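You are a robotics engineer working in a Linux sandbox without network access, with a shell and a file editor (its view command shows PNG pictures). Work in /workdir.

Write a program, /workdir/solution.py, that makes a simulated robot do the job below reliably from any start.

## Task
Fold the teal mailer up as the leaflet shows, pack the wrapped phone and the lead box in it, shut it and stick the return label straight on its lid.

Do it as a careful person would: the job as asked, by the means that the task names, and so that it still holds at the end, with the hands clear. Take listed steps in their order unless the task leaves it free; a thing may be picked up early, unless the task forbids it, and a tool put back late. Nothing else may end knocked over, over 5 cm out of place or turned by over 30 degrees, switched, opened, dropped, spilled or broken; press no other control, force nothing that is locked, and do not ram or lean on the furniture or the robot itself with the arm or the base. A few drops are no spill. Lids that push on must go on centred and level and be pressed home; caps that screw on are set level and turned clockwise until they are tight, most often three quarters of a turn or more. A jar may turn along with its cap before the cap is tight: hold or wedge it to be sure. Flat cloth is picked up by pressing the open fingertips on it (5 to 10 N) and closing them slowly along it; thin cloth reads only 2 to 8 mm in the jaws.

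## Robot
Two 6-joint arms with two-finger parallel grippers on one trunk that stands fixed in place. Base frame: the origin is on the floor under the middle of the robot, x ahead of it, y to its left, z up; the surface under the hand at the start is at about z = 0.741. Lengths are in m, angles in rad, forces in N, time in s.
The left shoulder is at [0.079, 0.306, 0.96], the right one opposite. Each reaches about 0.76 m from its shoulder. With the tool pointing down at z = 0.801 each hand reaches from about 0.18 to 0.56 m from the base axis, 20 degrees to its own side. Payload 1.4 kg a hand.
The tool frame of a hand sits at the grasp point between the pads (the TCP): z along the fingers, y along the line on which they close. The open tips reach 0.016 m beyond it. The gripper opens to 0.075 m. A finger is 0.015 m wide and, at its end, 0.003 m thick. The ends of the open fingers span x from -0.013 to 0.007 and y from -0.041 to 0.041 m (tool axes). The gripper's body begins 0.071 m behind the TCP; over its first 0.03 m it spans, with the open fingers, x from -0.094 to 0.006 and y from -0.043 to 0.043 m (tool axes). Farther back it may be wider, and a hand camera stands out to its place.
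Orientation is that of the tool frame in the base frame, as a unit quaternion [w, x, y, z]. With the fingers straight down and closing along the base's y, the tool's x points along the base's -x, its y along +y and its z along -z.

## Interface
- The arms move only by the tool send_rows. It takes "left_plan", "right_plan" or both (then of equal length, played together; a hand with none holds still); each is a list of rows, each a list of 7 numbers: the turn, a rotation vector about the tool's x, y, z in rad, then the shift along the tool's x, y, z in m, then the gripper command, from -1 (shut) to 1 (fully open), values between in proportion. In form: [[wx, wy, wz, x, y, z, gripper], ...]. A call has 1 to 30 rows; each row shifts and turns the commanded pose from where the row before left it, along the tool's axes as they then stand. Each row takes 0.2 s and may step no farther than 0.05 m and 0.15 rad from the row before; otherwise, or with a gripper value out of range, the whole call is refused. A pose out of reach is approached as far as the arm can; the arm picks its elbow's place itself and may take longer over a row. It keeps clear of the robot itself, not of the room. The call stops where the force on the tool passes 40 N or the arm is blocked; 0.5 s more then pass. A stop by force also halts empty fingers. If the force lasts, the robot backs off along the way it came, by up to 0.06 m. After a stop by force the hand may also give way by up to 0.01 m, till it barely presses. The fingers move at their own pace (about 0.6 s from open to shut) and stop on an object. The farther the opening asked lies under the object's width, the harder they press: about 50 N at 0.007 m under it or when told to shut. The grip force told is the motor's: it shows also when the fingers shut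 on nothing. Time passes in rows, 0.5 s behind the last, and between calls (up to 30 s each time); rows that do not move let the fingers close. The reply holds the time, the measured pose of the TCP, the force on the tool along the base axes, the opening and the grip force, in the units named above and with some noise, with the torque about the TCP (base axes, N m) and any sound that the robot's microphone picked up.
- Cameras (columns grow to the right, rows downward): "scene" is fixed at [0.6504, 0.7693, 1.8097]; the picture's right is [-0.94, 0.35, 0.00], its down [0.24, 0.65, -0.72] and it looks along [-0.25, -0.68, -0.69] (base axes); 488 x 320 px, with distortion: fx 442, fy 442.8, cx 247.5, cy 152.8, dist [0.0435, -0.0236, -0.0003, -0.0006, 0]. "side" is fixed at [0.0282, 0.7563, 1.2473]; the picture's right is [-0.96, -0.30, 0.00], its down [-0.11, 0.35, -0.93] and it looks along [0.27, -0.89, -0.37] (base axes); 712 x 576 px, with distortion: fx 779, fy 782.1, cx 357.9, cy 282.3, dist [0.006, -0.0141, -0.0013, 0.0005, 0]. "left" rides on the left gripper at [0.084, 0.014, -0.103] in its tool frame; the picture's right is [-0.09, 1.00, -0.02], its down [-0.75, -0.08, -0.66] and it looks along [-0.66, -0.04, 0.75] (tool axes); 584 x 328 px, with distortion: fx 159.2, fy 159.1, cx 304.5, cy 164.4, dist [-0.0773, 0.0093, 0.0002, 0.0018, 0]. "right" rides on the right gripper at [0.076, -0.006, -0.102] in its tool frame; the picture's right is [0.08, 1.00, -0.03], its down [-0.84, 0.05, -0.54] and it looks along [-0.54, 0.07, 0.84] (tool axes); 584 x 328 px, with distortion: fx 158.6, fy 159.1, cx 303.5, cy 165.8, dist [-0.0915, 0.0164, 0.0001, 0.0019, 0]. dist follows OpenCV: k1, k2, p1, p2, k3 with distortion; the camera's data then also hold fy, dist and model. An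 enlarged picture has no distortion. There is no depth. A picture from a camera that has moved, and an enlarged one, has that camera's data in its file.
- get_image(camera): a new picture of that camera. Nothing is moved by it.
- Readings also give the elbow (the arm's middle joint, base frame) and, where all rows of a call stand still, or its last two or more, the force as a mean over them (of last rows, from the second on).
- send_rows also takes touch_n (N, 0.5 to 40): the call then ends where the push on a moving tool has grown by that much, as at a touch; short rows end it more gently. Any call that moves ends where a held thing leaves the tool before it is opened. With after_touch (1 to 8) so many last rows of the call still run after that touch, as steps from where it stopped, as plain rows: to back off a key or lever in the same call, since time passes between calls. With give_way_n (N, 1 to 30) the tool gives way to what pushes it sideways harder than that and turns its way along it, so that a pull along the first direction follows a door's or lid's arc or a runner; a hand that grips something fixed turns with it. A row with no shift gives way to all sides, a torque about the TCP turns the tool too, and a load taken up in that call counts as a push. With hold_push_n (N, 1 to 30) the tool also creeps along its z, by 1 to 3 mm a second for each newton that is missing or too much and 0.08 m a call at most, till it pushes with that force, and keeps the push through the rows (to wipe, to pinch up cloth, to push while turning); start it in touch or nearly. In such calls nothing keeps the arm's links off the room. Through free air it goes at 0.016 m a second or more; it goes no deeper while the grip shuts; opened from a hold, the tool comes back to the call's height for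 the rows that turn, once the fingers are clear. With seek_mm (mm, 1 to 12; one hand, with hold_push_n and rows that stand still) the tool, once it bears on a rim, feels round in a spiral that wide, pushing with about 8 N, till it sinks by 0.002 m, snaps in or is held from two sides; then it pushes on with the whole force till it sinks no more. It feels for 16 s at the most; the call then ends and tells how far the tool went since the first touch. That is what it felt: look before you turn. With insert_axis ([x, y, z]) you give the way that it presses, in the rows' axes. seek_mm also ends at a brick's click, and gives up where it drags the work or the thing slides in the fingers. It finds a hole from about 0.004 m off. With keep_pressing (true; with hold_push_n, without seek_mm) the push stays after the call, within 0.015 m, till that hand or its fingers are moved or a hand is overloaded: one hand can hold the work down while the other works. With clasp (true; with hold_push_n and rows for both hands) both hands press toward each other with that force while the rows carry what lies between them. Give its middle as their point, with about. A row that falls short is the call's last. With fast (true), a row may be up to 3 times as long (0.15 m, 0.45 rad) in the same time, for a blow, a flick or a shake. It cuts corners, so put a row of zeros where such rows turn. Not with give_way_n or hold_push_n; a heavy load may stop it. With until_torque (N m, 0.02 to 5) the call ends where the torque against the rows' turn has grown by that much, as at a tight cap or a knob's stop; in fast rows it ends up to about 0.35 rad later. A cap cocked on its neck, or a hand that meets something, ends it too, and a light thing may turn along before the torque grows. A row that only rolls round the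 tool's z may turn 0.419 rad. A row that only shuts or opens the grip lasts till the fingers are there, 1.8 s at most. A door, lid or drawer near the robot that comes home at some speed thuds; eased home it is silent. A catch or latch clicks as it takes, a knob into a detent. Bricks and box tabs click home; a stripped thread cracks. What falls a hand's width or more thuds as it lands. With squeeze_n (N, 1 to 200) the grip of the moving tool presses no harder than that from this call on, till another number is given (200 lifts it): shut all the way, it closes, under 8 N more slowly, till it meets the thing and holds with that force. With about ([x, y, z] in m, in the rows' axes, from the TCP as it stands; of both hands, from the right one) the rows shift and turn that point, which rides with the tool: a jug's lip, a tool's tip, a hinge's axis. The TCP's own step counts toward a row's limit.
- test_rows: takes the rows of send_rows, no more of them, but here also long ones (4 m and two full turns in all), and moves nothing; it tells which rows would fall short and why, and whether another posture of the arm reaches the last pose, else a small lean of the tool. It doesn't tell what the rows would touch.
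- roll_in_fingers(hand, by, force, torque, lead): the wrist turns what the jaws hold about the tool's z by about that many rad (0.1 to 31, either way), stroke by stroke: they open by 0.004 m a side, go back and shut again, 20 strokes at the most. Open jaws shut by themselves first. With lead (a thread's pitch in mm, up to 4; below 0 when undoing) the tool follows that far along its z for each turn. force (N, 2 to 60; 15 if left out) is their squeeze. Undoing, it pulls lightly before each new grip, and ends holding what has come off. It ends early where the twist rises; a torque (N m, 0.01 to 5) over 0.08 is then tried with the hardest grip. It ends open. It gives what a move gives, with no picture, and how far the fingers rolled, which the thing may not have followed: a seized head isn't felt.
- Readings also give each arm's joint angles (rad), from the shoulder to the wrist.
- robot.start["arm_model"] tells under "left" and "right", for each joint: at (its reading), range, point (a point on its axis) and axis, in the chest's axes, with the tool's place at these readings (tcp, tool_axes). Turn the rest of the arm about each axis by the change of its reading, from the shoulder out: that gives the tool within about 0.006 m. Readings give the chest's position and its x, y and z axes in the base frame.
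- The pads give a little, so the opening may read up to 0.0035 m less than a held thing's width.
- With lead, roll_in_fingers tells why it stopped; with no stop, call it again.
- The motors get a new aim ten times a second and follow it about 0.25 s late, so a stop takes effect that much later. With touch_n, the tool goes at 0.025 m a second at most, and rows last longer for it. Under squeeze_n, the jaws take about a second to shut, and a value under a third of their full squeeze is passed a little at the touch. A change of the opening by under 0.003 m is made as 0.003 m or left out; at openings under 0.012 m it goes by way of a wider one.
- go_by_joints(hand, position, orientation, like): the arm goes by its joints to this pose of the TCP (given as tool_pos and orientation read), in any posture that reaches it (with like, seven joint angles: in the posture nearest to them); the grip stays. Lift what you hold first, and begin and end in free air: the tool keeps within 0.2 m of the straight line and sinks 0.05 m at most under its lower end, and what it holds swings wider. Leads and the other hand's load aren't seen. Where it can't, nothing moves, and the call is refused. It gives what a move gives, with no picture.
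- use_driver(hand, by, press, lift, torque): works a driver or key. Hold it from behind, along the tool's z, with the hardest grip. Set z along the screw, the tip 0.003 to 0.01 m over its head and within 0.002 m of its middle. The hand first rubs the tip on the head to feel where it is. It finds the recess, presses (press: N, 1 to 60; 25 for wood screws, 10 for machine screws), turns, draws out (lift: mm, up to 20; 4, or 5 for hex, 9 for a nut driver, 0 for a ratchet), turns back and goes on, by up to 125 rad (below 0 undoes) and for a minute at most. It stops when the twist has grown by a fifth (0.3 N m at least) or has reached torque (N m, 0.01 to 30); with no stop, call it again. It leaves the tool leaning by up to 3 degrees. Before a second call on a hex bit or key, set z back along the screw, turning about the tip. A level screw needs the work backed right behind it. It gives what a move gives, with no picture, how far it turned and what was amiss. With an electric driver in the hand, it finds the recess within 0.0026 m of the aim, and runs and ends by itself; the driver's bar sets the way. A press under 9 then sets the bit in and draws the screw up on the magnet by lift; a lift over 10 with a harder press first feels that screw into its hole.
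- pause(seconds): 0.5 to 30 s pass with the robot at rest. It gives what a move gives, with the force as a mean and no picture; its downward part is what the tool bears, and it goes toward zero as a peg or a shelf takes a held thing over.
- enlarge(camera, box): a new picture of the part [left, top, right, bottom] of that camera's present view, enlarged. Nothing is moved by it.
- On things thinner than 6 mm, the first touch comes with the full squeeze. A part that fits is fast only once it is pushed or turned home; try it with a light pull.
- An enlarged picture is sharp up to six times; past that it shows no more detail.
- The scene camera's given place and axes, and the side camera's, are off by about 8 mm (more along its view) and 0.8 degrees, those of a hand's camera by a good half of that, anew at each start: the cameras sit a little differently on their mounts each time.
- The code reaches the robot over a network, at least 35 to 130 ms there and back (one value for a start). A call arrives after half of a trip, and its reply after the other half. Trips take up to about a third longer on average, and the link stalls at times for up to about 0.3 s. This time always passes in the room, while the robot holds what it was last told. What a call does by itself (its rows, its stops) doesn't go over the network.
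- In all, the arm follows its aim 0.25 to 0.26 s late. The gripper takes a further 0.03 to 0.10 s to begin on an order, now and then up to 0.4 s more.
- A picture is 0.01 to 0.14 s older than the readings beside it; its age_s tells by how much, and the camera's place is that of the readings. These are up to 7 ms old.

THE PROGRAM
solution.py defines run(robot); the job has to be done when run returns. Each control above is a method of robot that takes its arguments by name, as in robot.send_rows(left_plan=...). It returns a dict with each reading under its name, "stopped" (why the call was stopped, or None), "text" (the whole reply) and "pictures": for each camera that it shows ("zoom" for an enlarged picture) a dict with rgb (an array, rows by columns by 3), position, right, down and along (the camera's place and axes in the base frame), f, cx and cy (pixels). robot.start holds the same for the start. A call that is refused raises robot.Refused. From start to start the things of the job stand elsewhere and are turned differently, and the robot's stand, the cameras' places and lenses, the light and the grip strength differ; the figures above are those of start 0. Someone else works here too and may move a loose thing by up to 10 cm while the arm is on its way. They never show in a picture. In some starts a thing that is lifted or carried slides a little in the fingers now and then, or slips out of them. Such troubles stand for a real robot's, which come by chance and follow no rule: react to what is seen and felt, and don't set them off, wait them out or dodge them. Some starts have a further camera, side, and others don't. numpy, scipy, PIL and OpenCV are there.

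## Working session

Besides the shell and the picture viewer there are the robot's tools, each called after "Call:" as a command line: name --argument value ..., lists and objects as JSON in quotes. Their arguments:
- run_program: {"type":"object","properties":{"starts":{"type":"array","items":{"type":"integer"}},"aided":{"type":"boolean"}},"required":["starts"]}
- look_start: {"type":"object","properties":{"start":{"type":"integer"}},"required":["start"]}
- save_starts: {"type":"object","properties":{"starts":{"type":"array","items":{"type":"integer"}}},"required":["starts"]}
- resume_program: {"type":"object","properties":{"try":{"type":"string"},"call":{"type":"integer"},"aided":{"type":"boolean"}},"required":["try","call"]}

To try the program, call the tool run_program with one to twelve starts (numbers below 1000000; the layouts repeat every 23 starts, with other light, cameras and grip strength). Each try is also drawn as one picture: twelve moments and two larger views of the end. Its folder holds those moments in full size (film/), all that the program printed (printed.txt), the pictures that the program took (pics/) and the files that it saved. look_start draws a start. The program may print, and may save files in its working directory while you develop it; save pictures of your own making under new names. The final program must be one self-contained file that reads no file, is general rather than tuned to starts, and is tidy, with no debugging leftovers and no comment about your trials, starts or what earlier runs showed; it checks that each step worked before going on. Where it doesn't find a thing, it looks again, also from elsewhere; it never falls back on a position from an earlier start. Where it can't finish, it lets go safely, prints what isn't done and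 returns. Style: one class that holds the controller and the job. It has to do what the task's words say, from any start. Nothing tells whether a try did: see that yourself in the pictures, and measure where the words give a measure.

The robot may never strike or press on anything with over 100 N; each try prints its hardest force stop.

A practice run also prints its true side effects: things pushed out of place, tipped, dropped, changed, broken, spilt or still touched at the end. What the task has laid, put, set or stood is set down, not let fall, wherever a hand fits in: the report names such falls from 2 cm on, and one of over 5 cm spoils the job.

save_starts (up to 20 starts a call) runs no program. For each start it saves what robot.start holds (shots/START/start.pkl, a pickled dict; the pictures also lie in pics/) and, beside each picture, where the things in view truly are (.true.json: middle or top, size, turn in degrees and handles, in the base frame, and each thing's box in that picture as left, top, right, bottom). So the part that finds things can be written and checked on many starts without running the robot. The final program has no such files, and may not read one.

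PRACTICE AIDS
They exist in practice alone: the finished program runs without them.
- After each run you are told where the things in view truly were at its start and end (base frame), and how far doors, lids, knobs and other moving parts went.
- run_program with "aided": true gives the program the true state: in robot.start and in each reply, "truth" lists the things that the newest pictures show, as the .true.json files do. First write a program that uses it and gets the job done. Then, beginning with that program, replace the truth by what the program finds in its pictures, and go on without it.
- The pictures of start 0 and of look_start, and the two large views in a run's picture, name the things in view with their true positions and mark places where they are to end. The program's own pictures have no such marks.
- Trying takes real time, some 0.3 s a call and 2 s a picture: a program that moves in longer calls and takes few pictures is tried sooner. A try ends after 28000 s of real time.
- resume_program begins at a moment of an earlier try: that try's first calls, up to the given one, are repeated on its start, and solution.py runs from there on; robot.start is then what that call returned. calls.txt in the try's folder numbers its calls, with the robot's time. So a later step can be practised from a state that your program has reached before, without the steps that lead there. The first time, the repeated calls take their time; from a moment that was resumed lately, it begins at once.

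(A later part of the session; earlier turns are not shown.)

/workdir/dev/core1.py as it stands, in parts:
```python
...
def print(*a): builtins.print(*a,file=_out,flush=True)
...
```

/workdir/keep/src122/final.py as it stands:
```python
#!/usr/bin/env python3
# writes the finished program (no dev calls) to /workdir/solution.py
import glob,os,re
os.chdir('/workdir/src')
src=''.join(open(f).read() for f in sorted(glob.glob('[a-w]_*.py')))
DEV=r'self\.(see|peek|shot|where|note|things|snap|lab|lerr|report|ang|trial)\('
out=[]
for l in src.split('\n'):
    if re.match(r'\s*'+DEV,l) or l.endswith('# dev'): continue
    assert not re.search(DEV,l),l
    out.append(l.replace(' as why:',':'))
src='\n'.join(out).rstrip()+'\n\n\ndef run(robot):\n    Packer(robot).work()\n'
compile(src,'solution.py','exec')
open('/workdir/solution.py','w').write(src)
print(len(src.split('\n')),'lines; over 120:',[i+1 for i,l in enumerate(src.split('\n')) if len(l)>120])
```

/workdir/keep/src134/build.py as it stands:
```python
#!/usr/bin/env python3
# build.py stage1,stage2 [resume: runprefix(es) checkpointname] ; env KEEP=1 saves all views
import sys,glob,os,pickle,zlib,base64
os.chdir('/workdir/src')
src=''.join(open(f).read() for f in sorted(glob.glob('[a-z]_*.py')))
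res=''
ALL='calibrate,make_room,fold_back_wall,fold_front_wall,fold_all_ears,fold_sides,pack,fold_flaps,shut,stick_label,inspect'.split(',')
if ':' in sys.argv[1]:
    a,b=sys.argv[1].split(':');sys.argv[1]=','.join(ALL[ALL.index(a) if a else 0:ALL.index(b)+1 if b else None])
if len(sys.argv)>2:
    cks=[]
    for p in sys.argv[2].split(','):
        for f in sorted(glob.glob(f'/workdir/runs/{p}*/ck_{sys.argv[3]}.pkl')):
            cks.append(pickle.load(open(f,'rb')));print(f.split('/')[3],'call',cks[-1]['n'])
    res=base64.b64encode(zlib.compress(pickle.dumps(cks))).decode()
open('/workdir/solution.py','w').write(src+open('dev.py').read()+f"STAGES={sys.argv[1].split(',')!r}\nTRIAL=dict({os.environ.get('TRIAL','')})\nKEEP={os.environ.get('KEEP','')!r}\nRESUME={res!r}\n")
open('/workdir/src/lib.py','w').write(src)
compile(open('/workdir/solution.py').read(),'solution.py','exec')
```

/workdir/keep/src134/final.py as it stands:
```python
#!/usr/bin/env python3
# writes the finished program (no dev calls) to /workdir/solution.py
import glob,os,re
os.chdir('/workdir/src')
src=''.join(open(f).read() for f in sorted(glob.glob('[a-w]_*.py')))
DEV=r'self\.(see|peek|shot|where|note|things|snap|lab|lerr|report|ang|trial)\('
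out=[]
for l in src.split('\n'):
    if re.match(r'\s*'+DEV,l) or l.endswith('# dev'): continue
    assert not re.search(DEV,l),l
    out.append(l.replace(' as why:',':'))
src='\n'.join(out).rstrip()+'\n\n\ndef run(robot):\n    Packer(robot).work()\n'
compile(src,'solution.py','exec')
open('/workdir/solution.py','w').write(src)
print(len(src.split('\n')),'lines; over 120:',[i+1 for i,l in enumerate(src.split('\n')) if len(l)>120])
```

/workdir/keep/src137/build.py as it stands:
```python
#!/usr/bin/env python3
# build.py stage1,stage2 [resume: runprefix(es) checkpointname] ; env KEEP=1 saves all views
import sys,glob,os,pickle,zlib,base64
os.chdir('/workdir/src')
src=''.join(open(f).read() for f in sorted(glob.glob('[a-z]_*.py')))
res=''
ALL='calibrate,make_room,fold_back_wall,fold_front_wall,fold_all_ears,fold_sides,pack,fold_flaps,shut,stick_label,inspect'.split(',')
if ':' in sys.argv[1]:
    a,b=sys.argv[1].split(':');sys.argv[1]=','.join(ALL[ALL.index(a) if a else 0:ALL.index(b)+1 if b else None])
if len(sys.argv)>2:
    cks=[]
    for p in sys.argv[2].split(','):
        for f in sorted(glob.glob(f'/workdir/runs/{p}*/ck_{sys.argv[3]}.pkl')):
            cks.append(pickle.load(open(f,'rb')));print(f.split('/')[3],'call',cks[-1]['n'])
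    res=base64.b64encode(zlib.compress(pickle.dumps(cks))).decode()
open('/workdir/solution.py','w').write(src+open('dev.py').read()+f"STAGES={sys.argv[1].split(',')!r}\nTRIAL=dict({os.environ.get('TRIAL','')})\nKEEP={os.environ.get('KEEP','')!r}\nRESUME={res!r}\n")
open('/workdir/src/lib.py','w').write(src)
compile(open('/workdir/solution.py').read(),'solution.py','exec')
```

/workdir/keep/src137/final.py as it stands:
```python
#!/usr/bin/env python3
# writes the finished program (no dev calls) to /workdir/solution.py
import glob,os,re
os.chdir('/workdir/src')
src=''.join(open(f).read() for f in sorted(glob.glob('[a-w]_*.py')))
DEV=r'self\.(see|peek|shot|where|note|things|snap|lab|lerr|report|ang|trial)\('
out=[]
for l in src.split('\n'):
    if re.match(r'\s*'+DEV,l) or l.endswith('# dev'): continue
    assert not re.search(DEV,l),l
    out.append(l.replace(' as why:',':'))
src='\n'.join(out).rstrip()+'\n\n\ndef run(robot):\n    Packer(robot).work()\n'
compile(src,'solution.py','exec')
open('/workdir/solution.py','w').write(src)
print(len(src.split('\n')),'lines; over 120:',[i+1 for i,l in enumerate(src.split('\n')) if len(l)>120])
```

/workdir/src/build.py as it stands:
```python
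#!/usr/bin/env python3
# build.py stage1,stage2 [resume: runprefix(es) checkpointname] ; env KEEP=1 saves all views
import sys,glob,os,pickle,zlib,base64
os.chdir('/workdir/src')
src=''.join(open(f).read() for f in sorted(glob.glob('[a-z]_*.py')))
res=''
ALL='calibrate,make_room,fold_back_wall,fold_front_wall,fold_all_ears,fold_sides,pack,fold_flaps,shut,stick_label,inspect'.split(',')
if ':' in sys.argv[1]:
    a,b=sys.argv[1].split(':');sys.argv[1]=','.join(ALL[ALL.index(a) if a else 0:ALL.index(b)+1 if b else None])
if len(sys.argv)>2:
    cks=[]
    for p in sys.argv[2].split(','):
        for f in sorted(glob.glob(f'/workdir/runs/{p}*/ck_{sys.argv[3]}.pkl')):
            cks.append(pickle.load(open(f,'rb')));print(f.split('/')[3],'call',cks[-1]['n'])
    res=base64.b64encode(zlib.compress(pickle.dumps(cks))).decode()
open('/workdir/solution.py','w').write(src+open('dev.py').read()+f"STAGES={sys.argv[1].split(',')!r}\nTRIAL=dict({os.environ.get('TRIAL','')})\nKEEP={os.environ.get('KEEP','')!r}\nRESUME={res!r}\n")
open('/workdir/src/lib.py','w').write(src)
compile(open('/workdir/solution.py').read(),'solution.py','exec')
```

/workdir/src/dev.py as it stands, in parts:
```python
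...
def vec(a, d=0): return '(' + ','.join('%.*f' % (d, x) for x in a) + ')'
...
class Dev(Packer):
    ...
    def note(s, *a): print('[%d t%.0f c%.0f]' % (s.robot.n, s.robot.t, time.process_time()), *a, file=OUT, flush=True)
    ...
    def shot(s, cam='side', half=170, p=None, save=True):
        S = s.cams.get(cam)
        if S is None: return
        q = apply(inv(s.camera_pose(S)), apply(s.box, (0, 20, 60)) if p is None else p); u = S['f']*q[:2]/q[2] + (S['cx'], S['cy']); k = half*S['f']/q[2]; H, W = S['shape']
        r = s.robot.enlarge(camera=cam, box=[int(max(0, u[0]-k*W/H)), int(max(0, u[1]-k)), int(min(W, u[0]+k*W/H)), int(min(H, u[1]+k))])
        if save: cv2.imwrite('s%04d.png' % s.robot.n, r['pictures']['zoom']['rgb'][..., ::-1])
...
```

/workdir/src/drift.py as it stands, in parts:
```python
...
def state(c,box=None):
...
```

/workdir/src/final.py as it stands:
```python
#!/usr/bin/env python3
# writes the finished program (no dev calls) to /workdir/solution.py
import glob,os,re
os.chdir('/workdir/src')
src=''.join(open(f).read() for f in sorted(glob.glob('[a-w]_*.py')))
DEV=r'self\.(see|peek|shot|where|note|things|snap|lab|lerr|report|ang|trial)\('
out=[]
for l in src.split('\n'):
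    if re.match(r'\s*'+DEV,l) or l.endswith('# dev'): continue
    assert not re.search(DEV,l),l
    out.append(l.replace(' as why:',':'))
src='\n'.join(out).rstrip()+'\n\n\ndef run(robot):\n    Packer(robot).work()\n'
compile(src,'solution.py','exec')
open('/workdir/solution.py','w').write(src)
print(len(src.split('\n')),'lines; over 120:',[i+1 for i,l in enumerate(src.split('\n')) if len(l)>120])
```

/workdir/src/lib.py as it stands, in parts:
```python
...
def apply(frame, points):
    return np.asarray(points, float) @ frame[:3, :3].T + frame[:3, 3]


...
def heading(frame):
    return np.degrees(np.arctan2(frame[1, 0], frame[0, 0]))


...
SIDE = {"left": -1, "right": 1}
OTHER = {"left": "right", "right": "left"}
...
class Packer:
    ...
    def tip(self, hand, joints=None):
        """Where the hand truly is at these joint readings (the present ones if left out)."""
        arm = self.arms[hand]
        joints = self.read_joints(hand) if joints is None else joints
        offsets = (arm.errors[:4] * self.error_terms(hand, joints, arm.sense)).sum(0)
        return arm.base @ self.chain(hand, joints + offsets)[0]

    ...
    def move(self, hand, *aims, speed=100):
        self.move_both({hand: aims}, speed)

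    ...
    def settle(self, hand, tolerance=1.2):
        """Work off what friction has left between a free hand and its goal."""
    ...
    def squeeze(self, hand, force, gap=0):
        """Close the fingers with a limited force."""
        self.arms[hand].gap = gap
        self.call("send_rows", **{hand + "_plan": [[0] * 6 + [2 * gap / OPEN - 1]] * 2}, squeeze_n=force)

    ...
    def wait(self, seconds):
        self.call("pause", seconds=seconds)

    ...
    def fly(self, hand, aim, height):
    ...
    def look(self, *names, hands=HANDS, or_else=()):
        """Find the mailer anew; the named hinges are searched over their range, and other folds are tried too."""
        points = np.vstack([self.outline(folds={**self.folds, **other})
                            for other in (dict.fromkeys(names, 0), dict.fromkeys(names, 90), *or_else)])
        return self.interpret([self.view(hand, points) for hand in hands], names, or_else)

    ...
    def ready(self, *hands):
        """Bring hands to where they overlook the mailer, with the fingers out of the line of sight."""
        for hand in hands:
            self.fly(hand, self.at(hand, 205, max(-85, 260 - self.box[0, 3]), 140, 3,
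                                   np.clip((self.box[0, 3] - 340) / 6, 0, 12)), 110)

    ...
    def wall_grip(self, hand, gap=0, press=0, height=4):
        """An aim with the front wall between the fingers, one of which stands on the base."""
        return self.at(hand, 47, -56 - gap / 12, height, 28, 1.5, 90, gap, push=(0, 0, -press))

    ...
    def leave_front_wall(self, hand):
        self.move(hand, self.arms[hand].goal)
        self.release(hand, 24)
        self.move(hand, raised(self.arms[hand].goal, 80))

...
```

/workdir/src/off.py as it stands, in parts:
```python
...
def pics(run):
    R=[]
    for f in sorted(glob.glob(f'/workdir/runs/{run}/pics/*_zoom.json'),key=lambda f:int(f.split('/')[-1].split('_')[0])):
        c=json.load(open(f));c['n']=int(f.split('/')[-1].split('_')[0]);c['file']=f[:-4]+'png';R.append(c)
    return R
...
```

Call:
run_program --starts '[301,307,314,317]' --aided true

```text
start 301: the program ran to its end; ended at 1076 s after 715 calls; force stops 0; side effects: none; picture: runs/138_start301/film.png
truly, at the start (base frame, m): teal mailer middle [0.339, -0.069, 0.731], turned -99.0 degrees; wrapped phone middle [0.61, 0.136, 0.739], turned 76.0 degrees; teal mailer inside top [0.343, -0.069, 0.732], turned -99.0 degrees; lead box middle [0.505, 0.141, 0.74], turned -33.0 degrees; return label middle [0.472, -0.371, 0.805], turned -109.0 degrees; teal mailer right outer wall middle [0.32, -0.187, 0.731], turned to -0.0 degrees (shut 90.0, open 0.0); teal mailer right front ear middle [0.238, -0.167, 0.731], turned to -0.0 degrees (shut 90.0, open 0.0); teal mailer right wall top middle [0.315, -0.218, 0.731], turned to 0.0 degrees (shut 90.0, open 0.0); teal mailer front wall middle [0.255, -0.055, 0.731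], turned to 0.0 degrees (shut 90.0, open 0.0); teal mailer right inner wall middle [0.31, -0.249, 0.731], turned to 0.0 degrees (shut 90.0, open 0.0); teal mailer right back ear middle [0.403, -0.194, 0.731], turned to 0.0 degrees (shut 90.0, open 0.0); teal mailer back wall middle [0.423, -0.082, 0.731], turned to -0.0 degrees (shut 90.0, open 0.0); teal mailer right lid wing middle [0.491, -0.199, 0.731], turned to 0.0 degrees (shut 90.0, open 0.0); teal mailer left outer wall middle [0.358, 0.05, 0.731], turned to -0.0 degrees (shut 90.0, open 0.0); teal mailer left front ear middle [0.274, 0.056, 0.731], turned to -0.0 degrees (shut 90.0, open 0.0); teal mailer lid middle [0.505, -0.096, 0.731], turned to -0.0 degrees (shut 90.0, open 0.0)
truly, at the end (base frame, m): teal mailer middle [0.437, 0.076, 0.731], turned -90.0 degrees; wrapped phone middle [0.443, 0.081, 0.74], turned 89.0 degrees; teal mailer inside top [0.441, 0.076, 0.732], turned -90.0 degrees; lead box middle [0.444, 0.081, 0.759], turned -91.0 degrees; return label middle [0.472, -0.371, 0.805], turned -109.0 degrees; teal mailer right wall top middle [0.437, -0.013, 0.789], turned to 88.5 degrees (shut 90.0, open 0.0); teal mailer left wall top middle [0.437, 0.164, 0.789], turned to 94.9 degrees (shut 90.0, open 0.0); teal mailer right front ear middle [0.405, -0.013, 0.759], turned to 89.5 degrees (shut 90.0, open 0.0); teal mailer left front ear middle [0.405, 0.164, 0.759], turned to 89.5 degrees (shut 90.0, open 0.0); teal mailer right outer wall middle [0.437, -0.015, 0.76], turned to 89.6 degrees (shut 90.0, open 0.0); teal mailer left outer wall middle [0.437, 0.167, 0.76], turned to 89.6 degrees (shut 90.0, open 0.0); teal mailer right lid wing middle [0.436, -0.007, 0.765], turned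 to 90.1 degrees (shut 90.0, open 0.0); teal mailer left lid wing middle [0.436, 0.159, 0.765], turned to 88.5 degrees (shut 90.0, open 0.0); teal mailer right inner wall middle [0.437, -0.011, 0.761], turned to 91.6 degrees (shut 90.0, open 0.0); teal mailer left inner wall middle [0.437, 0.162, 0.76], turned to 84.8 degrees (shut 90.0, open 0.0); teal mailer left back ear middle [0.467, 0.164, 0.758], turned to 89.5 degrees (shut 90.0, open 0.0)
truly, parts that move: teal mailer right outer wall turns from 90 (shut) to 0 (open) degrees: -0 at the start, -0 to 90.5 on the way, 89.6 at the end; teal mailer right front ear turns from 90 (shut) to 0 (open) degrees: -0 at the start, -15.7 to 152.7 on the way, 89.5 at the end; teal mailer right wall top turns from 90 (shut) to 0 (open) degrees: 0 at the start, 0 to 102.7 on the way, 88.5 at the end; teal mailer front wall turns from 90 (shut) to 0 (open) degrees: 0 at the start, 0 to 145.3 on the way, 89.2 at the end; teal mailer right inner wall turns from 90 (shut) to 0 (open) degrees: 0 at the start, 0 to 105.1 on the way, 91.6 at the end; teal mailer right back ear turns from 90 (shut) to 0 (open) degrees: 0 at the start, -8.8 to 149.7 on the way, 89.5 at the end; teal mailer back wall turns from 90 (shut) to 0 (open) degrees: -0 at the start, -0 to 150.8 on the way, 91.2 at the end; teal mailer right lid wing turns from 90 (shut) to 0 (open) degrees: 0 at the start, -4.1 to 157.4 on the way, 90.1 at the end

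start 307: the program ran to its end; ended at 1079 s after 739 calls; force stops 0; side effects: none; picture: runs/138_start307/film.png
truly, at the start (base frame, m): teal mailer middle [0.427, 0.056, 0.742], turned -88.0 degrees; wrapped phone middle [0.575, 0.261, 0.75], turned -164.0 degrees; teal mailer inside top [0.431, 0.056, 0.743], turned -88.0 degrees; lead box middle [0.397, 0.365, 0.751], turned -67.0 degrees; return label middle [0.566, -0.202, 0.816], turned -99.0 degrees; teal mailer right front ear middle [0.348, -0.06, 0.742], turned to -0.0 degrees (shut 90.0, open 0.0); teal mailer front wall middle [0.343, 0.053, 0.742], turned to 0.0 degrees (shut 90.0, open 0.0); teal mailer left front ear middle [0.34, 0.166, 0.742], turned to -0.0 degrees (shut 90.0, open 0.0); teal mailer left inner wall middle [0.421, 0.238, 0.742], turned to 0.0 degrees (shut 90.0, open 0.0); teal mailer left wall top middle [0.422, 0.207, 0.742], turned to 0.0 degrees (shut 90.0, open 0.0); teal mailer right outer wall middle [0.432, -0.064, 0.742], turned to -0.0 degrees (shut 90.0, open 0.0); teal mailer left outer wall middle [0.423, 0.176, 0.742], turned to -0.0 degrees (shut 90.0, open 0.0); teal mailer right wall top middle [0.433, -0.095, 0.742], turned to 0.0 degrees (shut 90.0, open 0.0); teal mailer right inner wall middle [0.434, -0.126, 0.742], turned to 0.0 degrees (shut 90.0, open 0.0); teal mailer left back ear middle [0.507, 0.172, 0.742], turned to 0.0 degrees (shut 90.0, open 0.0); teal mailer right back ear middle [0.515, -0.054, 0.742], turned to 0.0 degrees (shut 90.0, open 0.0)
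truly, at the end (base frame, m): teal mailer middle [0.421, 0.108, 0.742], turned -90.0 degrees; wrapped phone middle [0.434, 0.106, 0.752], turned -91.0 degrees; teal mailer inside top [0.425, 0.108, 0.743], turned -90.0 degrees; lead box middle [0.428, 0.108, 0.77], turned -92.0 degrees; return label middle [0.566, -0.201, 0.816], turned -99.0 degrees; teal mailer left wall top middle [0.422, 0.196, 0.8], turned to 90.1 degrees (shut 90.0, open 0.0); teal mailer right wall top middle [0.42, 0.019, 0.8], turned to 87.9 degrees (shut 90.0, open 0.0); teal mailer left front ear middle [0.39, 0.196, 0.77], turned to 89.5 degrees (shut 90.0, open 0.0); teal mailer right front ear middle [0.389, 0.019, 0.77], turned to 89.5 degrees (shut 90.0, open 0.0); teal mailer left outer wall middle [0.422, 0.199, 0.771], turned to 89.6 degrees (shut 90.0, open 0.0); teal mailer right outer wall middle [0.42, 0.017, 0.771], turned to 89.6 degrees (shut 90.0, open 0.0); teal mailer right lid wing middle [0.42, 0.024, 0.776], turned to 88.1 degrees (shut 90.0, open 0.0); teal mailer left lid wing middle [0.421, 0.189, 0.776], turned to 92.6 degrees (shut 90.0, open 0.0); teal mailer left inner wall middle [0.422, 0.194, 0.772], turned to 90.0 degrees (shut 90.0, open 0.0); teal mailer right inner wall middle [0.42, 0.021, 0.772], turned to 92.2 degrees (shut 90.0, open 0.0); teal mailer left back ear middle [0.452, 0.196, 0.769], turned to 89.5 degrees (shut 90.0, open 0.0)
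truly, parts that move: teal mailer right front ear turns from 90 (shut) to 0 (open) degrees: -0 at the start, -22.5 to 150.6 on the way, 89.5 at the end; teal mailer front wall turns from 90 (shut) to 0 (open) degrees: 0 at the start, 0 to 147.4 on the way, 89.3 at the end; teal mailer left front ear turns from 90 (shut) to 0 (open) degrees: -0 at the start, -22.5 to 153.2 on the way, 89.5 at the end; teal mailer left inner wall turns from 90 (shut) to 0 (open) degrees: 0 at the start, 0 to 105.4 on the way, 90 at the end; teal mailer left wall top turns from 90 (shut) to 0 (open) degrees: 0 at the start, 0 to 103.4 on the way, 90.1 at the end; teal mailer right outer wall turns from 90 (shut) to 0 (open) degrees: -0 at the start, -0 to 90.4 on the way, 89.6 at the end; teal mailer left outer wall turns from 90 (shut) to 0 (open) degrees: -0 at the start, -0 to 90.4 on the way, 89.6 at the end; teal mailer right wall top turns from 90 (shut) to 0 (open) degrees: 0 at the start, 0 to 103.4 on the way, 87.9 at the end

start 314: the program ran to its end; ended at 1149 s after 767 calls; force stops 0; side effects: none; picture: runs/138_start314/film.png
truly, at the start (base frame, m): teal mailer middle [0.271, -0.124, 0.732], turned -86.0 degrees; wrapped phone middle [0.458, 0.111, 0.739], turned -6.0 degrees; teal mailer inside top [0.275, -0.124, 0.733], turned -86.0 degrees; lead box middle [0.359, 0.219, 0.741], turned -130.0 degrees; return label middle [0.378, -0.382, 0.806], turned -110.0 degrees; label feeder middle [0.414, -0.395, 0.768], turned -110.0 degrees; teal mailer left wall top middle [0.259, 0.027, 0.732], turned to 0.0 degrees (shut 90.0, open 0.0); teal mailer left inner wall middle [0.257, 0.058, 0.732], turned to 0.0 degrees (shut 90.0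, open 0.0); teal mailer left outer wall middle [0.262, -0.004, 0.732], turned to -0.0 degrees (shut 90.0, open 0.0); teal mailer right back ear middle [0.363, -0.23, 0.732], turned to 0.0 degrees (shut 90.0, open 0.0); teal mailer left back ear middle [0.345, -0.005, 0.732], turned to 0.0 degrees (shut 90.0, open 0.0); teal mailer right inner wall middle [0.285, -0.306, 0.732], turned to 0.0 degrees (shut 90.0, open 0.0); teal mailer left front ear middle [0.179, -0.018, 0.732], turned to -0.0 degrees (shut 90.0, open 0.0); teal mailer right lid wing middle [0.449, -0.215, 0.732], turned to 0.0 degrees (shut 90.0, open 0.0); teal mailer right wall top middle [0.283, -0.275, 0.732], turned to 0.0 degrees (shut 90.0, open 0.0); teal mailer right outer wall middle [0.28, -0.244, 0.732], turned to -0.0 degrees (shut 90.0, open 0.0)
truly, at the end (base frame, m): teal mailer middle [0.417, 0.073, 0.732], turned -93.0 degrees; wrapped phone middle [0.428, 0.073, 0.741], turned -91.0 degrees; teal mailer inside top [0.421, 0.073, 0.733], turned -93.0 degrees; lead box middle [0.427, 0.072, 0.76], turned -92.0 degrees; return label middle [0.378, -0.382, 0.806], turned -110.0 degrees; teal mailer right wall top middle [0.412, -0.016, 0.79], turned to 88.7 degrees (shut 90.0, open 0.0); teal mailer left wall top middle [0.422, 0.162, 0.79], turned to 90.3 degrees (shut 90.0, open 0.0); teal mailer left front ear middle [0.39, 0.163, 0.759], turned to 89.5 degrees (shut 90.0, open 0.0); teal mailer right front ear middle [0.381, -0.014, 0.759], turned to 89.5 degrees (shut 90.0, open 0.0); teal mailer right outer wall middle [0.412, -0.018, 0.761], turned to 89.6 degrees (shut 90.0, open 0.0); teal mailer left outer wall middle [0.422, 0.164, 0.761], turned to 89.6 degrees (shut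 90.0, open 0.0); teal mailer right lid wing middle [0.412, -0.009, 0.766], turned to 90.9 degrees (shut 90.0, open 0.0); teal mailer right inner wall middle [0.413, -0.013, 0.761], turned to 91.4 degrees (shut 90.0, open 0.0); teal mailer left inner wall middle [0.422, 0.159, 0.761], turned to 89.7 degrees (shut 90.0, open 0.0); teal mailer left lid wing middle [0.421, 0.153, 0.766], turned to 95.7 degrees (shut 90.0, open 0.0); teal mailer right back ear middle [0.443, -0.017, 0.759], turned to 89.5 degrees (shut 90.0, open 0.0)
truly, parts that move: teal mailer left wall top turns from 90 (shut) to 0 (open) degrees: 0 at the start, 0 to 101.1 on the way, 90.3 at the end; teal mailer left inner wall turns from 90 (shut) to 0 (open) degrees: 0 at the start, 0 to 107.2 on the way, 89.7 at the end; teal mailer left outer wall turns from 90 (shut) to 0 (open) degrees: -0 at the start, -0 to 90.5 on the way, 89.6 at the end; teal mailer right back ear turns from 90 (shut) to 0 (open) degrees: 0 at the start, -9.7 to 148.4 on the way, 89.5 at the end; teal mailer left back ear turns from 90 (shut) to 0 (open) degrees: 0 at the start, -21.1 to 142.6 on the way, 89.5 at the end; teal mailer right inner wall turns from 90 (shut) to 0 (open) degrees: 0 at the start, 0 to 108.1 on the way, 91.4 at the end; teal mailer left front ear turns from 90 (shut) to 0 (open) degrees: -0 at the start, -11.9 to 157.2 on the way, 89.5 at the end; teal mailer right lid wing turns from 90 (shut) to 0 (open) degrees: 0 at the start, -4.1 to 158.9 on the way, 90.9 at the end

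start 317: the program ran to its end; ended at 1191 s after 818 calls; force stops 0; side effects: none; picture: runs/138_start317/film.png
truly, at the start (base frame, m): teal mailer middle [0.338, -0.105, 0.734], turned -84.0 degrees; wrapped phone middle [0.634, 0.13, 0.741], turned 22.0 degrees; teal mailer inside top [0.342, -0.104, 0.735], turned -84.0 degrees; lead box middle [0.483, 0.156, 0.743], turned -136.0 degrees; return label middle [0.488, -0.373, 0.808], turned -86.0 degrees; teal mailer left inner wall middle [0.318, 0.076, 0.734], turned to 0.0 degrees (shut 90.0, open 0.0); teal mailer left wall top middle [0.321, 0.046, 0.734], turned to 0.0 degrees (shut 90.0, open 0.0); teal mailer left outer wall middle [0.324, 0.015, 0.734], turned to -0.0 degrees (shut 90.0, open 0.0); teal mailer left back ear middle [0.408, 0.017, 0.734], turned to 0.0 degrees (shut 90.0, open 0.0); teal mailer left front ear middle [0.242, -0.001, 0.734], turned to -0.0 degrees (shut 90.0, open 0.0); teal mailer right outer wall middle [0.351, -0.224, 0.734], turned to -0.0 degrees (shut 90.0, open 0.0); teal mailer right wall top middle [0.354, -0.255, 0.734], turned to 0.0 degrees (shut 90.0, open 0.0); teal mailer right front ear middle [0.267, -0.226, 0.734], turned to -0.0 degrees (shut 90.0, open 0.0); teal mailer right inner wall middle [0.358, -0.286, 0.734], turned to 0.0 degrees (shut 90.0, open 0.0); teal mailer right back ear middle [0.433, -0.208, 0.734], turned to 0.0 degrees (shut 90.0, open 0.0); teal mailer front wall middle [0.254, -0.114, 0.734], turned to 0.0 degrees (shut 90.0, open 0.0)
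truly, at the end (base frame, m): teal mailer middle [0.434, 0.066, 0.734], turned -90.0 degrees; wrapped phone middle [0.443, 0.06, 0.743], turned 90.0 degrees; teal mailer inside top [0.438, 0.066, 0.735], turned -90.0 degrees; lead box middle [0.445, 0.062, 0.762], turned -92.0 degrees; return label middle [0.488, -0.373, 0.808], turned -86.0 degrees; teal mailer right wall top middle [0.434, -0.023, 0.792], turned to 88.1 degrees (shut 90.0, open 0.0); teal mailer left wall top middle [0.433, 0.154, 0.792], turned to 89.1 degrees (shut 90.0, open 0.0); teal mailer left front ear middle [0.402, 0.154, 0.761], turned to 89.5 degrees (shut 90.0, open 0.0); teal mailer right front ear middle [0.403, -0.023, 0.761], turned to 89.5 degrees (shut 90.0, open 0.0); teal mailer left outer wall middle [0.433, 0.157, 0.763], turned to 89.6 degrees (shut 90.0, open 0.0); teal mailer right outer wall middle [0.434, -0.025, 0.763], turned to 89.6 degrees (shut 90.0, open 0.0); teal mailer left lid wing middle [0.433, 0.148, 0.768], turned to 90.0 degrees (shut 90.0, open 0.0); teal mailer left inner wall middle [0.433, 0.152, 0.763], turned to 90.7 degrees (shut 90.0, open 0.0); teal mailer right inner wall middle [0.434, -0.021, 0.763], turned to 91.8 degrees (shut 90.0, open 0.0); teal mailer right lid wing middle [0.434, -0.015, 0.768], turned to 95.1 degrees (shut 90.0, open 0.0); teal mailer left back ear middle [0.464, 0.154, 0.761], turned to 89.5 degrees (shut 90.0, open 0.0)
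truly, parts that move: teal mailer left inner wall turns from 90 (shut) to 0 (open) degrees: 0 at the start, 0 to 107.7 on the way, 90.7 at the end; teal mailer left wall top turns from 90 (shut) to 0 (open) degrees: 0 at the start, 0 to 103.5 on the way, 89.1 at the end; teal mailer left outer wall turns from 90 (shut) to 0 (open) degrees: -0 at the start, -0 to 90.4 on the way, 89.6 at the end; teal mailer left back ear turns from 90 (shut) to 0 (open) degrees: 0 at the start, -20.7 to 154.3 on the way, 89.5 at the end; teal mailer left front ear turns from 90 (shut) to 0 (open) degrees: -0 at the start, -27.7 to 147.9 on the way, 89.5 at the end; teal mailer right outer wall turns from 90 (shut) to 0 (open) degrees: -0 at the start, -0 to 90.4 on the way, 89.6 at the end; teal mailer right wall top turns from 90 (shut) to 0 (open) degrees: 0 at the start, 0 to 101.4 on the way, 88.1 at the end; teal mailer right front ear turns from 90 (shut) to 0 (open) degrees: -0 at the start, -27.7 to 152.2 on the way, 89.5 at the end
```

```bash
cd /workdir/src; grep -h "\] wing \|checkpoint pack" ../runs/138*/out.txt | cut -c1-110; cat >> x_exp.py <<'E'

    def st(self,hand):
        self.shot('scene',save=False);self.robot.get_image(camera=OTHER[hand]);T=self.robot.truth;B=inv(self.box);m=np.array([SIDE[hand],1,1])
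        L=lambda n:(apply(B,1e3*np.array(T[n]['centre'])+self.G)*m)[:2]
        return vec((B@self.tip(hand))[:3,3]*m-(47,-56,0),1)+'b'+vec(L('teal mailer'))+'c'+vec(L('lead box')-L('teal mailer'))+'F'+vec(B[:3,:3]@self.reply[hand+'_ft_force']*m)

    def holds_test(self):
        for hand,press,sq in (('left',8,30),('right',8,30),('left',8,30),('left',8,10),('left',3,30),('left',14,30)):
            self.fly(hand, self.wall_grip(hand, 40, height=75), 80)
            self.move(hand, *[self.wall_grip(hand, gap, height=height) for gap, height in [(40, 48), (17, 38),(13, 6)]], speed=60)
            self.settle(hand);r=[self.st(hand)]
            self.squeeze(hand, 3);r+=[self.st(hand)]
            self.move(hand, self.wall_grip(hand), self.wall_grip(hand, press=press), speed=20);r+=[self.st(hand)]
            self.squeeze(hand, sq);r+=[self.st(hand)]
            self.wait(15);r+=[self.st(hand)]
            self.move(hand, self.arms[hand].goal);r+=[self.st(hand)]
            self.note('H',hand[0],press,sq,' '.join(r))
            self.leave_front_wall(hand);self.ready(hand);self.look()
E
./build.py holds_test 138 pack
```

```text
[594 t875 c24] == checkpoint pack call 594
[608 t899 c24] wing l (59.2,43.8,105.0) miss (5,3,-6) rot 2 F (2,-3,-1) gap 12.9 
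[632 t944 c26] wing r (60.0,42.7,109.4) miss (6,2,-1) rot 1 F (4,-4,-1) gap 12.9 
[603 t869 c23] == checkpoint pack call 603
[623 t898 c24] wing l (57.9,42.5,108.2) miss (4,3,-2) rot 1 F (3,-2,0) gap 13.9 
[650 t945 c25] wing r (62.6,42.3,108.7) miss (9,2,-2) rot 2 F (5,-2,1) gap 12.7 
[604 t884 c26] == checkpoint pack call 604
[624 t914 c27] wing l (62.0,44.6,104.8) miss (8,4,-6) rot 2 F (3,-3,-1) gap 13.0 
[652 t964 c28] wing l (49.0,41.9,109.9) miss (1,1,-1) rot 0 F (2,-2,1) gap 12.8 
[680 t1013 c30] wing r (57.9,41.5,110.1) miss (4,1,-1) rot 1 F (4,-4,0) gap 12.8 
[628 t887 c26] == checkpoint pack call 628
[643 t912 c27] wing l (58.4,40.1,104.6) miss (5,-0,-6) rot 1 F (2,-4,-0) gap 13.0 
[674 t962 c28] wing r (69.8,46.5,109.3) miss (16,6,-2) rot 3 F (8,-4,1) gap 13.0 
[729 t1052 c31] wing r (51.9,40.8,111.4) miss (4,1,1) rot 1 F (5,-4,-0) gap 13.5 
138_start301 call 594
138_start307 call 603
138_start314 call 604
138_start317 call 628
```

Call:
resume_program --try "138_start301" --call 594 --aided true

```text
start 301: the program ran to its end; ended at 1118 s after 170 calls; force stops 0; side effects: none; picture: runs/139_start301/film.png
truly, at the start (base frame, m): teal mailer middle [0.339, -0.069, 0.731], turned -99.0 degrees; wrapped phone middle [0.61, 0.136, 0.739], turned 76.0 degrees; teal mailer inside top [0.343, -0.069, 0.732], turned -99.0 degrees; lead box middle [0.505, 0.141, 0.74], turned -33.0 degrees; return label middle [0.472, -0.371, 0.805], turned -109.0 degrees; teal mailer right outer wall middle [0.32, -0.187, 0.731], turned to -0.0 degrees (shut 90.0, open 0.0); teal mailer right front ear middle [0.238, -0.167, 0.731], turned to -0.0 degrees (shut 90.0, open 0.0); teal mailer right wall top middle [0.315, -0.218, 0.731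], turned to 0.0 degrees (shut 90.0, open 0.0); teal mailer front wall middle [0.255, -0.055, 0.731], turned to 0.0 degrees (shut 90.0, open 0.0); teal mailer right inner wall middle [0.31, -0.249, 0.731], turned to 0.0 degrees (shut 90.0, open 0.0); teal mailer right back ear middle [0.403, -0.194, 0.731], turned to 0.0 degrees (shut 90.0, open 0.0); teal mailer back wall middle [0.423, -0.082, 0.731], turned to -0.0 degrees (shut 90.0, open 0.0); teal mailer right lid wing middle [0.491, -0.199, 0.731], turned to 0.0 degrees (shut 90.0, open 0.0); teal mailer left outer wall middle [0.358, 0.05, 0.731], turned to -0.0 degrees (shut 90.0, open 0.0); teal mailer left front ear middle [0.274, 0.056, 0.731], turned to -0.0 degrees (shut 90.0, open 0.0); teal mailer lid middle [0.505, -0.096, 0.731], turned to -0.0 degrees (shut 90.0, open 0.0)
truly, at the end (base frame, m): teal mailer middle [0.444, 0.071, 0.731], turned -91.0 degrees; wrapped phone middle [0.454, 0.07, 0.74], turned 86.0 degrees; teal mailer inside top [0.448, 0.071, 0.732], turned -91.0 degrees; lead box middle [0.455, 0.07, 0.759], turned -94.0 degrees; return label middle [0.472, -0.371, 0.805], turned -109.0 degrees; teal mailer left wall top middle [0.447, 0.16, 0.789], turned to 94.7 degrees (shut 90.0, open 0.0); teal mailer right wall top middle [0.442, -0.018, 0.789], turned to 88.4 degrees (shut 90.0, open 0.0); teal mailer left front ear middle [0.415, 0.16, 0.759], turned to 89.5 degrees (shut 90.0, open 0.0); teal mailer left lid wing middle [0.505, 0.173, 0.846], turned to -1.7 degrees (shut 90.0, open 0.0); teal mailer right front ear middle [0.411, -0.017, 0.759], turned to 89.5 degrees (shut 90.0, open 0.0); teal mailer right lid wing middle [0.499, -0.035, 0.846], turned to -0.9 degrees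 (shut 90.0, open 0.0); teal mailer left outer wall middle [0.447, 0.162, 0.76], turned to 89.6 degrees (shut 90.0, open 0.0); teal mailer right outer wall middle [0.442, -0.02, 0.76], turned to 89.6 degrees (shut 90.0, open 0.0); teal mailer left inner wall middle [0.447, 0.157, 0.76], turned to 84.7 degrees (shut 90.0, open 0.0); teal mailer right inner wall middle [0.442, -0.015, 0.761], turned to 91.5 degrees (shut 90.0, open 0.0); teal mailer left back ear middle [0.478, 0.159, 0.759], turned to 89.5 degrees (shut 90.0, open 0.0)
truly, parts that move: teal mailer right outer wall turns from 90 (shut) to 0 (open) degrees: -0 at the start, -0 to 90.5 on the way, 89.6 at the end; teal mailer right front ear turns from 90 (shut) to 0 (open) degrees: -0 at the start, -15.7 to 152.7 on the way, 89.5 at the end; teal mailer right wall top turns from 90 (shut) to 0 (open) degrees: 0 at the start, 0 to 102.7 on the way, 88.4 at the end; teal mailer front wall turns from 90 (shut) to 0 (open) degrees: 0 at the start, 0 to 145.3 on the way, 89.8 at the end; teal mailer right inner wall turns from 90 (shut) to 0 (open) degrees: 0 at the start, 0 to 105.1 on the way, 91.5 at the end; teal mailer right back ear turns from 90 (shut) to 0 (open) degrees: 0 at the start, -8.8 to 149.7 on the way, 89.5 at the end; teal mailer back wall turns from 90 (shut) to 0 (open) degrees: -0 at the start, -0 to 150.8 on the way, 89.6 at the end; teal mailer right lid wing turns from 90 (shut) to 0 (open) degrees: 0 at the start, -4.1 to 0.8 on the way, -0.9 at the end
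```

```bash
cd /workdir; grep -h " H \|FAIL\|!!" runs/139*/out.txt | cut -c1-300
```

```text
[616 t906 c1] H l 8 30 (-0.1,-0.8,5.8)b(-1,-0)c(5,7)F(-2,3,-2) (0.6,-3.1,5.2)b(-0,-4)c(4,10)F(-0,2,-0) (1.3,-5.4,3.1)b(1,-5)c(3,10)F(1,-2,7) (1.3,-5.6,3.0)b(1,-5)c(3,10)F(1,-3,6) (1.3,-5.6,3.0)b(1,-5)c(3,10)F(-0,-2,6) (1.3,-4.3,4.3)b(1,-5)c(3,10)F(0,-2,3)
[646 t949 c2] H r 8 30 (1.1,-0.9,6.6)b(1,-0)c(-3,11)F(0,-2,1) (0.9,-0.5,7.0)b(1,-1)c(-3,11)F(2,-3,2) (1.5,-0.4,5.0)b(1,-1)c(-3,11)F(2,-3,11) (1.5,-0.4,5.0)b(1,-1)c(-3,11)F(2,-4,11) (1.2,-0.0,5.1)b(1,-1)c(-3,11)F(1,-3,10) (-0.2,0.6,7.0)b(1,-1)c(-3,11)F(3,-4,5)
[673 t988 c2] H l 8 30 (-0.7,0.1,5.5)b(1,-2)c(3,11)F(-1,1,-2) (1.3,-0.8,5.0)b(2,-3)c(2,11)F(-0,2,-1) (3.7,-2.0,3.0)b(4,-2)c(-0,10)F(-1,-2,7) (3.9,-2.5,2.9)b(4,-2)c(-0,10)F(-0,-1,7) (3.9,-2.5,2.9)b(4,-2)c(-0,10)F(0,-2,7) (2.5,-0.8,4.6)b(4,-2)c(-0,10)F(0,-3,2)
[700 t1027 c3] H l 8 10 (-0.4,-1.5,5.2)b(1,-1)c(-0,10)F(-1,1,-1) (-0.5,-1.1,5.3)b(1,-2)c(-0,11)F(-1,0,-0) (-0.1,-2.2,3.6)b(1,-2)c(-0,11)F(-1,-2,7) (-0.1,-2.2,3.6)b(1,-2)c(-0,11)F(-0,-3,7) (-0.1,-2.2,3.6)b(1,-2)c(-0,11)F(-0,-3,6) (-0.3,-0.7,4.8)b(1,-2)c(-0,11)F(1,-3,2)
[729 t1068 c3] H l 3 30 (-0.5,-0.9,5.6)b(1,-1)c(-0,11)F(-1,0,-2) (-0.4,0.8,5.9)b(1,-0)c(1,11)F(0,1,0) (-0.2,0.2,4.6)b(1,-0)c(1,11)F(-0,-3,3) (-0.2,0.2,4.6)b(1,-0)c(1,11)F(1,-3,3) (-0.2,0.2,4.6)b(1,-0)c(1,11)F(-0,-3,2) (-0.9,0.2,5.9)b(1,-0)c(1,11)F(0,-4,1)
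[756 t1108 c4] H l 14 30 (-0.4,-1.0,5.3)b(1,-1)c(0,11)F(0,-3,2) (-0.9,0.0,5.5)b(1,-1)c(0,11)F(-0,-2,0) (0.2,-2.1,1.2)b(1,-1)c(0,10)F(-1,-0,14) (0.2,-2.1,1.2)b(1,-1)c(0,10)F(0,-2,14) (0.2,-2.1,1.2)b(1,-1)c(0,10)F(-0,-1,14) (-1.4,-0.2,3.7)b(1,-1)c(0,10)F(1,-2,5)
```

```bash
cd /workdir; dev/T <<'E'
from drift import *
for run in ('137_start314','137_start322'):
    calls=[l.split() for l in open(f'/workdir/runs/{run}/calls.txt') if 'enlarge' in l];P=pics(run);N=[int(c[0]) for c in calls]
    pairs=[k for k in range(len(N)-1) if N[k+1]==N[k]+1 and N[k]-1 not in N and N[k]+2 not in N and 830<float(calls[k][1])<1200]
    for k in pairs:
        b,c,s=state(P[k+1]);print(run[-3:],calls[k][:2],P[k+1]['n'],'%.2f'%b.share,b.box[:2,3],round(heading(b.box)),[round(b.folds[n]) for n in ('lid','left lid wing','right lid wing')])
E
sed -n '/checkpoint pack/,/checkpoint fold_flaps/p' runs/138_start317/out.txt | grep -v watch | cut -c1-130 | head -16
```

```text
314 ['518', '846.7'] 571 0.68 [432.2  66.8] -96 [-5, -3, -1]
314 ['545', '898.3'] 599 0.66 [438.8  60.6] -98 [-2, 87, 1]
314 ['569', '947.2'] 624 0.68 [437.8  69. ] -95 [-2, 86, 80]
314 ['591', '993.7'] 647 0.68 [439.2  75.7] -92 [0, 86, 84]
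314 ['613', '1039.5'] 670 0.68 [442.3  79.6] -91 [-3, 86, 85]
314 ['640', '1090.8'] 698 0.69 [445.7  87. ] -88 [-2, 86, 85]
314 ['663', '1138.4'] 722 0.68 [444.4  87.5] -88 [-3, 87, 94]
314 ['685', '1168.2'] 744 0.67 [425.9  74.2] -91 [-2, 87, 94]
314 ['699', '1198.4'] 759 0.63 [422.1  74.4] -91 [0, 88, 94]
322 ['518', '832.5'] 571 0.67 [455.2  63.8] -92 [-3, -5, 2]
322 ['550', '874.1'] 604 0.70 [448.2  62.9] -92 [-4, -5, 1]
322 ['580', '914.1'] 634 0.70 [447.1  64.2] -92 [-4, -5, -1]
322 ['601', '960.8'] 656 0.70 [450.7  58.8] -95 [0, 85, 3]
322 ['624', '1009.9'] 680 0.70 [449.8  56.6] -96 [0, 91, 1]
322 ['646', '1057.8'] 703 0.70 [449.5  59.5] -95 [0, 91, 92]
322 ['670', '1090.5'] 728 0.70 [444.7  72.1] -88 [0, 91, 92]
322 ['684', '1120.9'] 742 0.69 [447.8  70.9] -88 [2, 91, 92]
322 ['709', '1170.8'] 768 0.58 [446.1  71.5] -88 [51, 89, 106]
[628 t887 c26] == checkpoint pack call 628
[630 t891 c27] look 231 0.55 [450.  77.] -92.0 err [2. 6.] -0.0 tilt 0 fw=89(89) bw=90(89)
[634 t896 c27] look 177 0.42 [450.  77.] -92.0 err [2. 6.] 0.0 tilt 0 fw=89(89) bw=90(89)
[643 t912 c27]  (5,3,0) yaw -1 tilt 0 fw=89 lW=158
[643 t912 c27] wing l (58.4,40.1,104.6) miss (5,-0,-6) rot 1 F (2,-4,-0) gap 13.0 
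[654 t933 c28] look 475 0.56 [457.  74.] -92.1 err [2. 4.] 0.9 tilt 0 fw=88 bw=90 l=1 lW=89(90)
[656 t937 c28] look 284 0.69 [454.  71.] -92.1 err [-1.  1.] 0.9 tilt 0 fw=88(89) bw=90(91)
[665 t946 c28] look 237 0.58 [454.  71.] -92.1 err [-1.  1.] 0.9 tilt 0 fw=88(89) bw=90(91)
[674 t962 c28]  (-1,6,0) yaw 2 tilt 0 fw=88 rW=141
[674 t962 c28] wing r (69.8,46.5,109.3) miss (16,6,-2) rot 3 F (8,-4,1) gap 13.0 
[685 t983 c29] look 489 0.57 [466.  79.] -89.5 err [3. 4.] 0.5 tilt 0 fw=88 bw=90 l=-1 rW=78(81)
[687 t987 c29] look 296 0.69 [462.  75.] -89.4 err [-1.  0.] 0.6 tilt 0 fw=88(89) bw=90(90)
[696 t996 c30] look 247 0.57 [462.  75.] -89.4 err [-1.  0.] 0.6 tilt 0 fw=88(89) bw=90(90)
[709 t1018 c30] look 452 0.52 [441.  76.] -88.1 err [4. 5.] -0.1 tilt 0 fw=88 bw=90
[711 t1022 c31] look 291 0.68 [437.  73.] -87.7 err [-0.  2.] 0.3 tilt 0 fw=88(89) bw=90(90)
[720 t1031 c31] look 247 0.57 [437.  73.] -87.5 err [-0.  2.] 1.5 tilt 0 fw=88(89) bw=90(90)
```

```bash
cd /workdir/src; ./final.py; diff /workdir/solution.py /workdir/keep/final137.py && echo same; wc -l /workdir/solution.py; cd /workdir; dev/E 137 4 a; ls runs | tail -5
```

```text
2008 lines; over 120: []
same
2007 /workdir/solution.py
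138_start301
138_start307
138_start314
138_start317
139_start301
```

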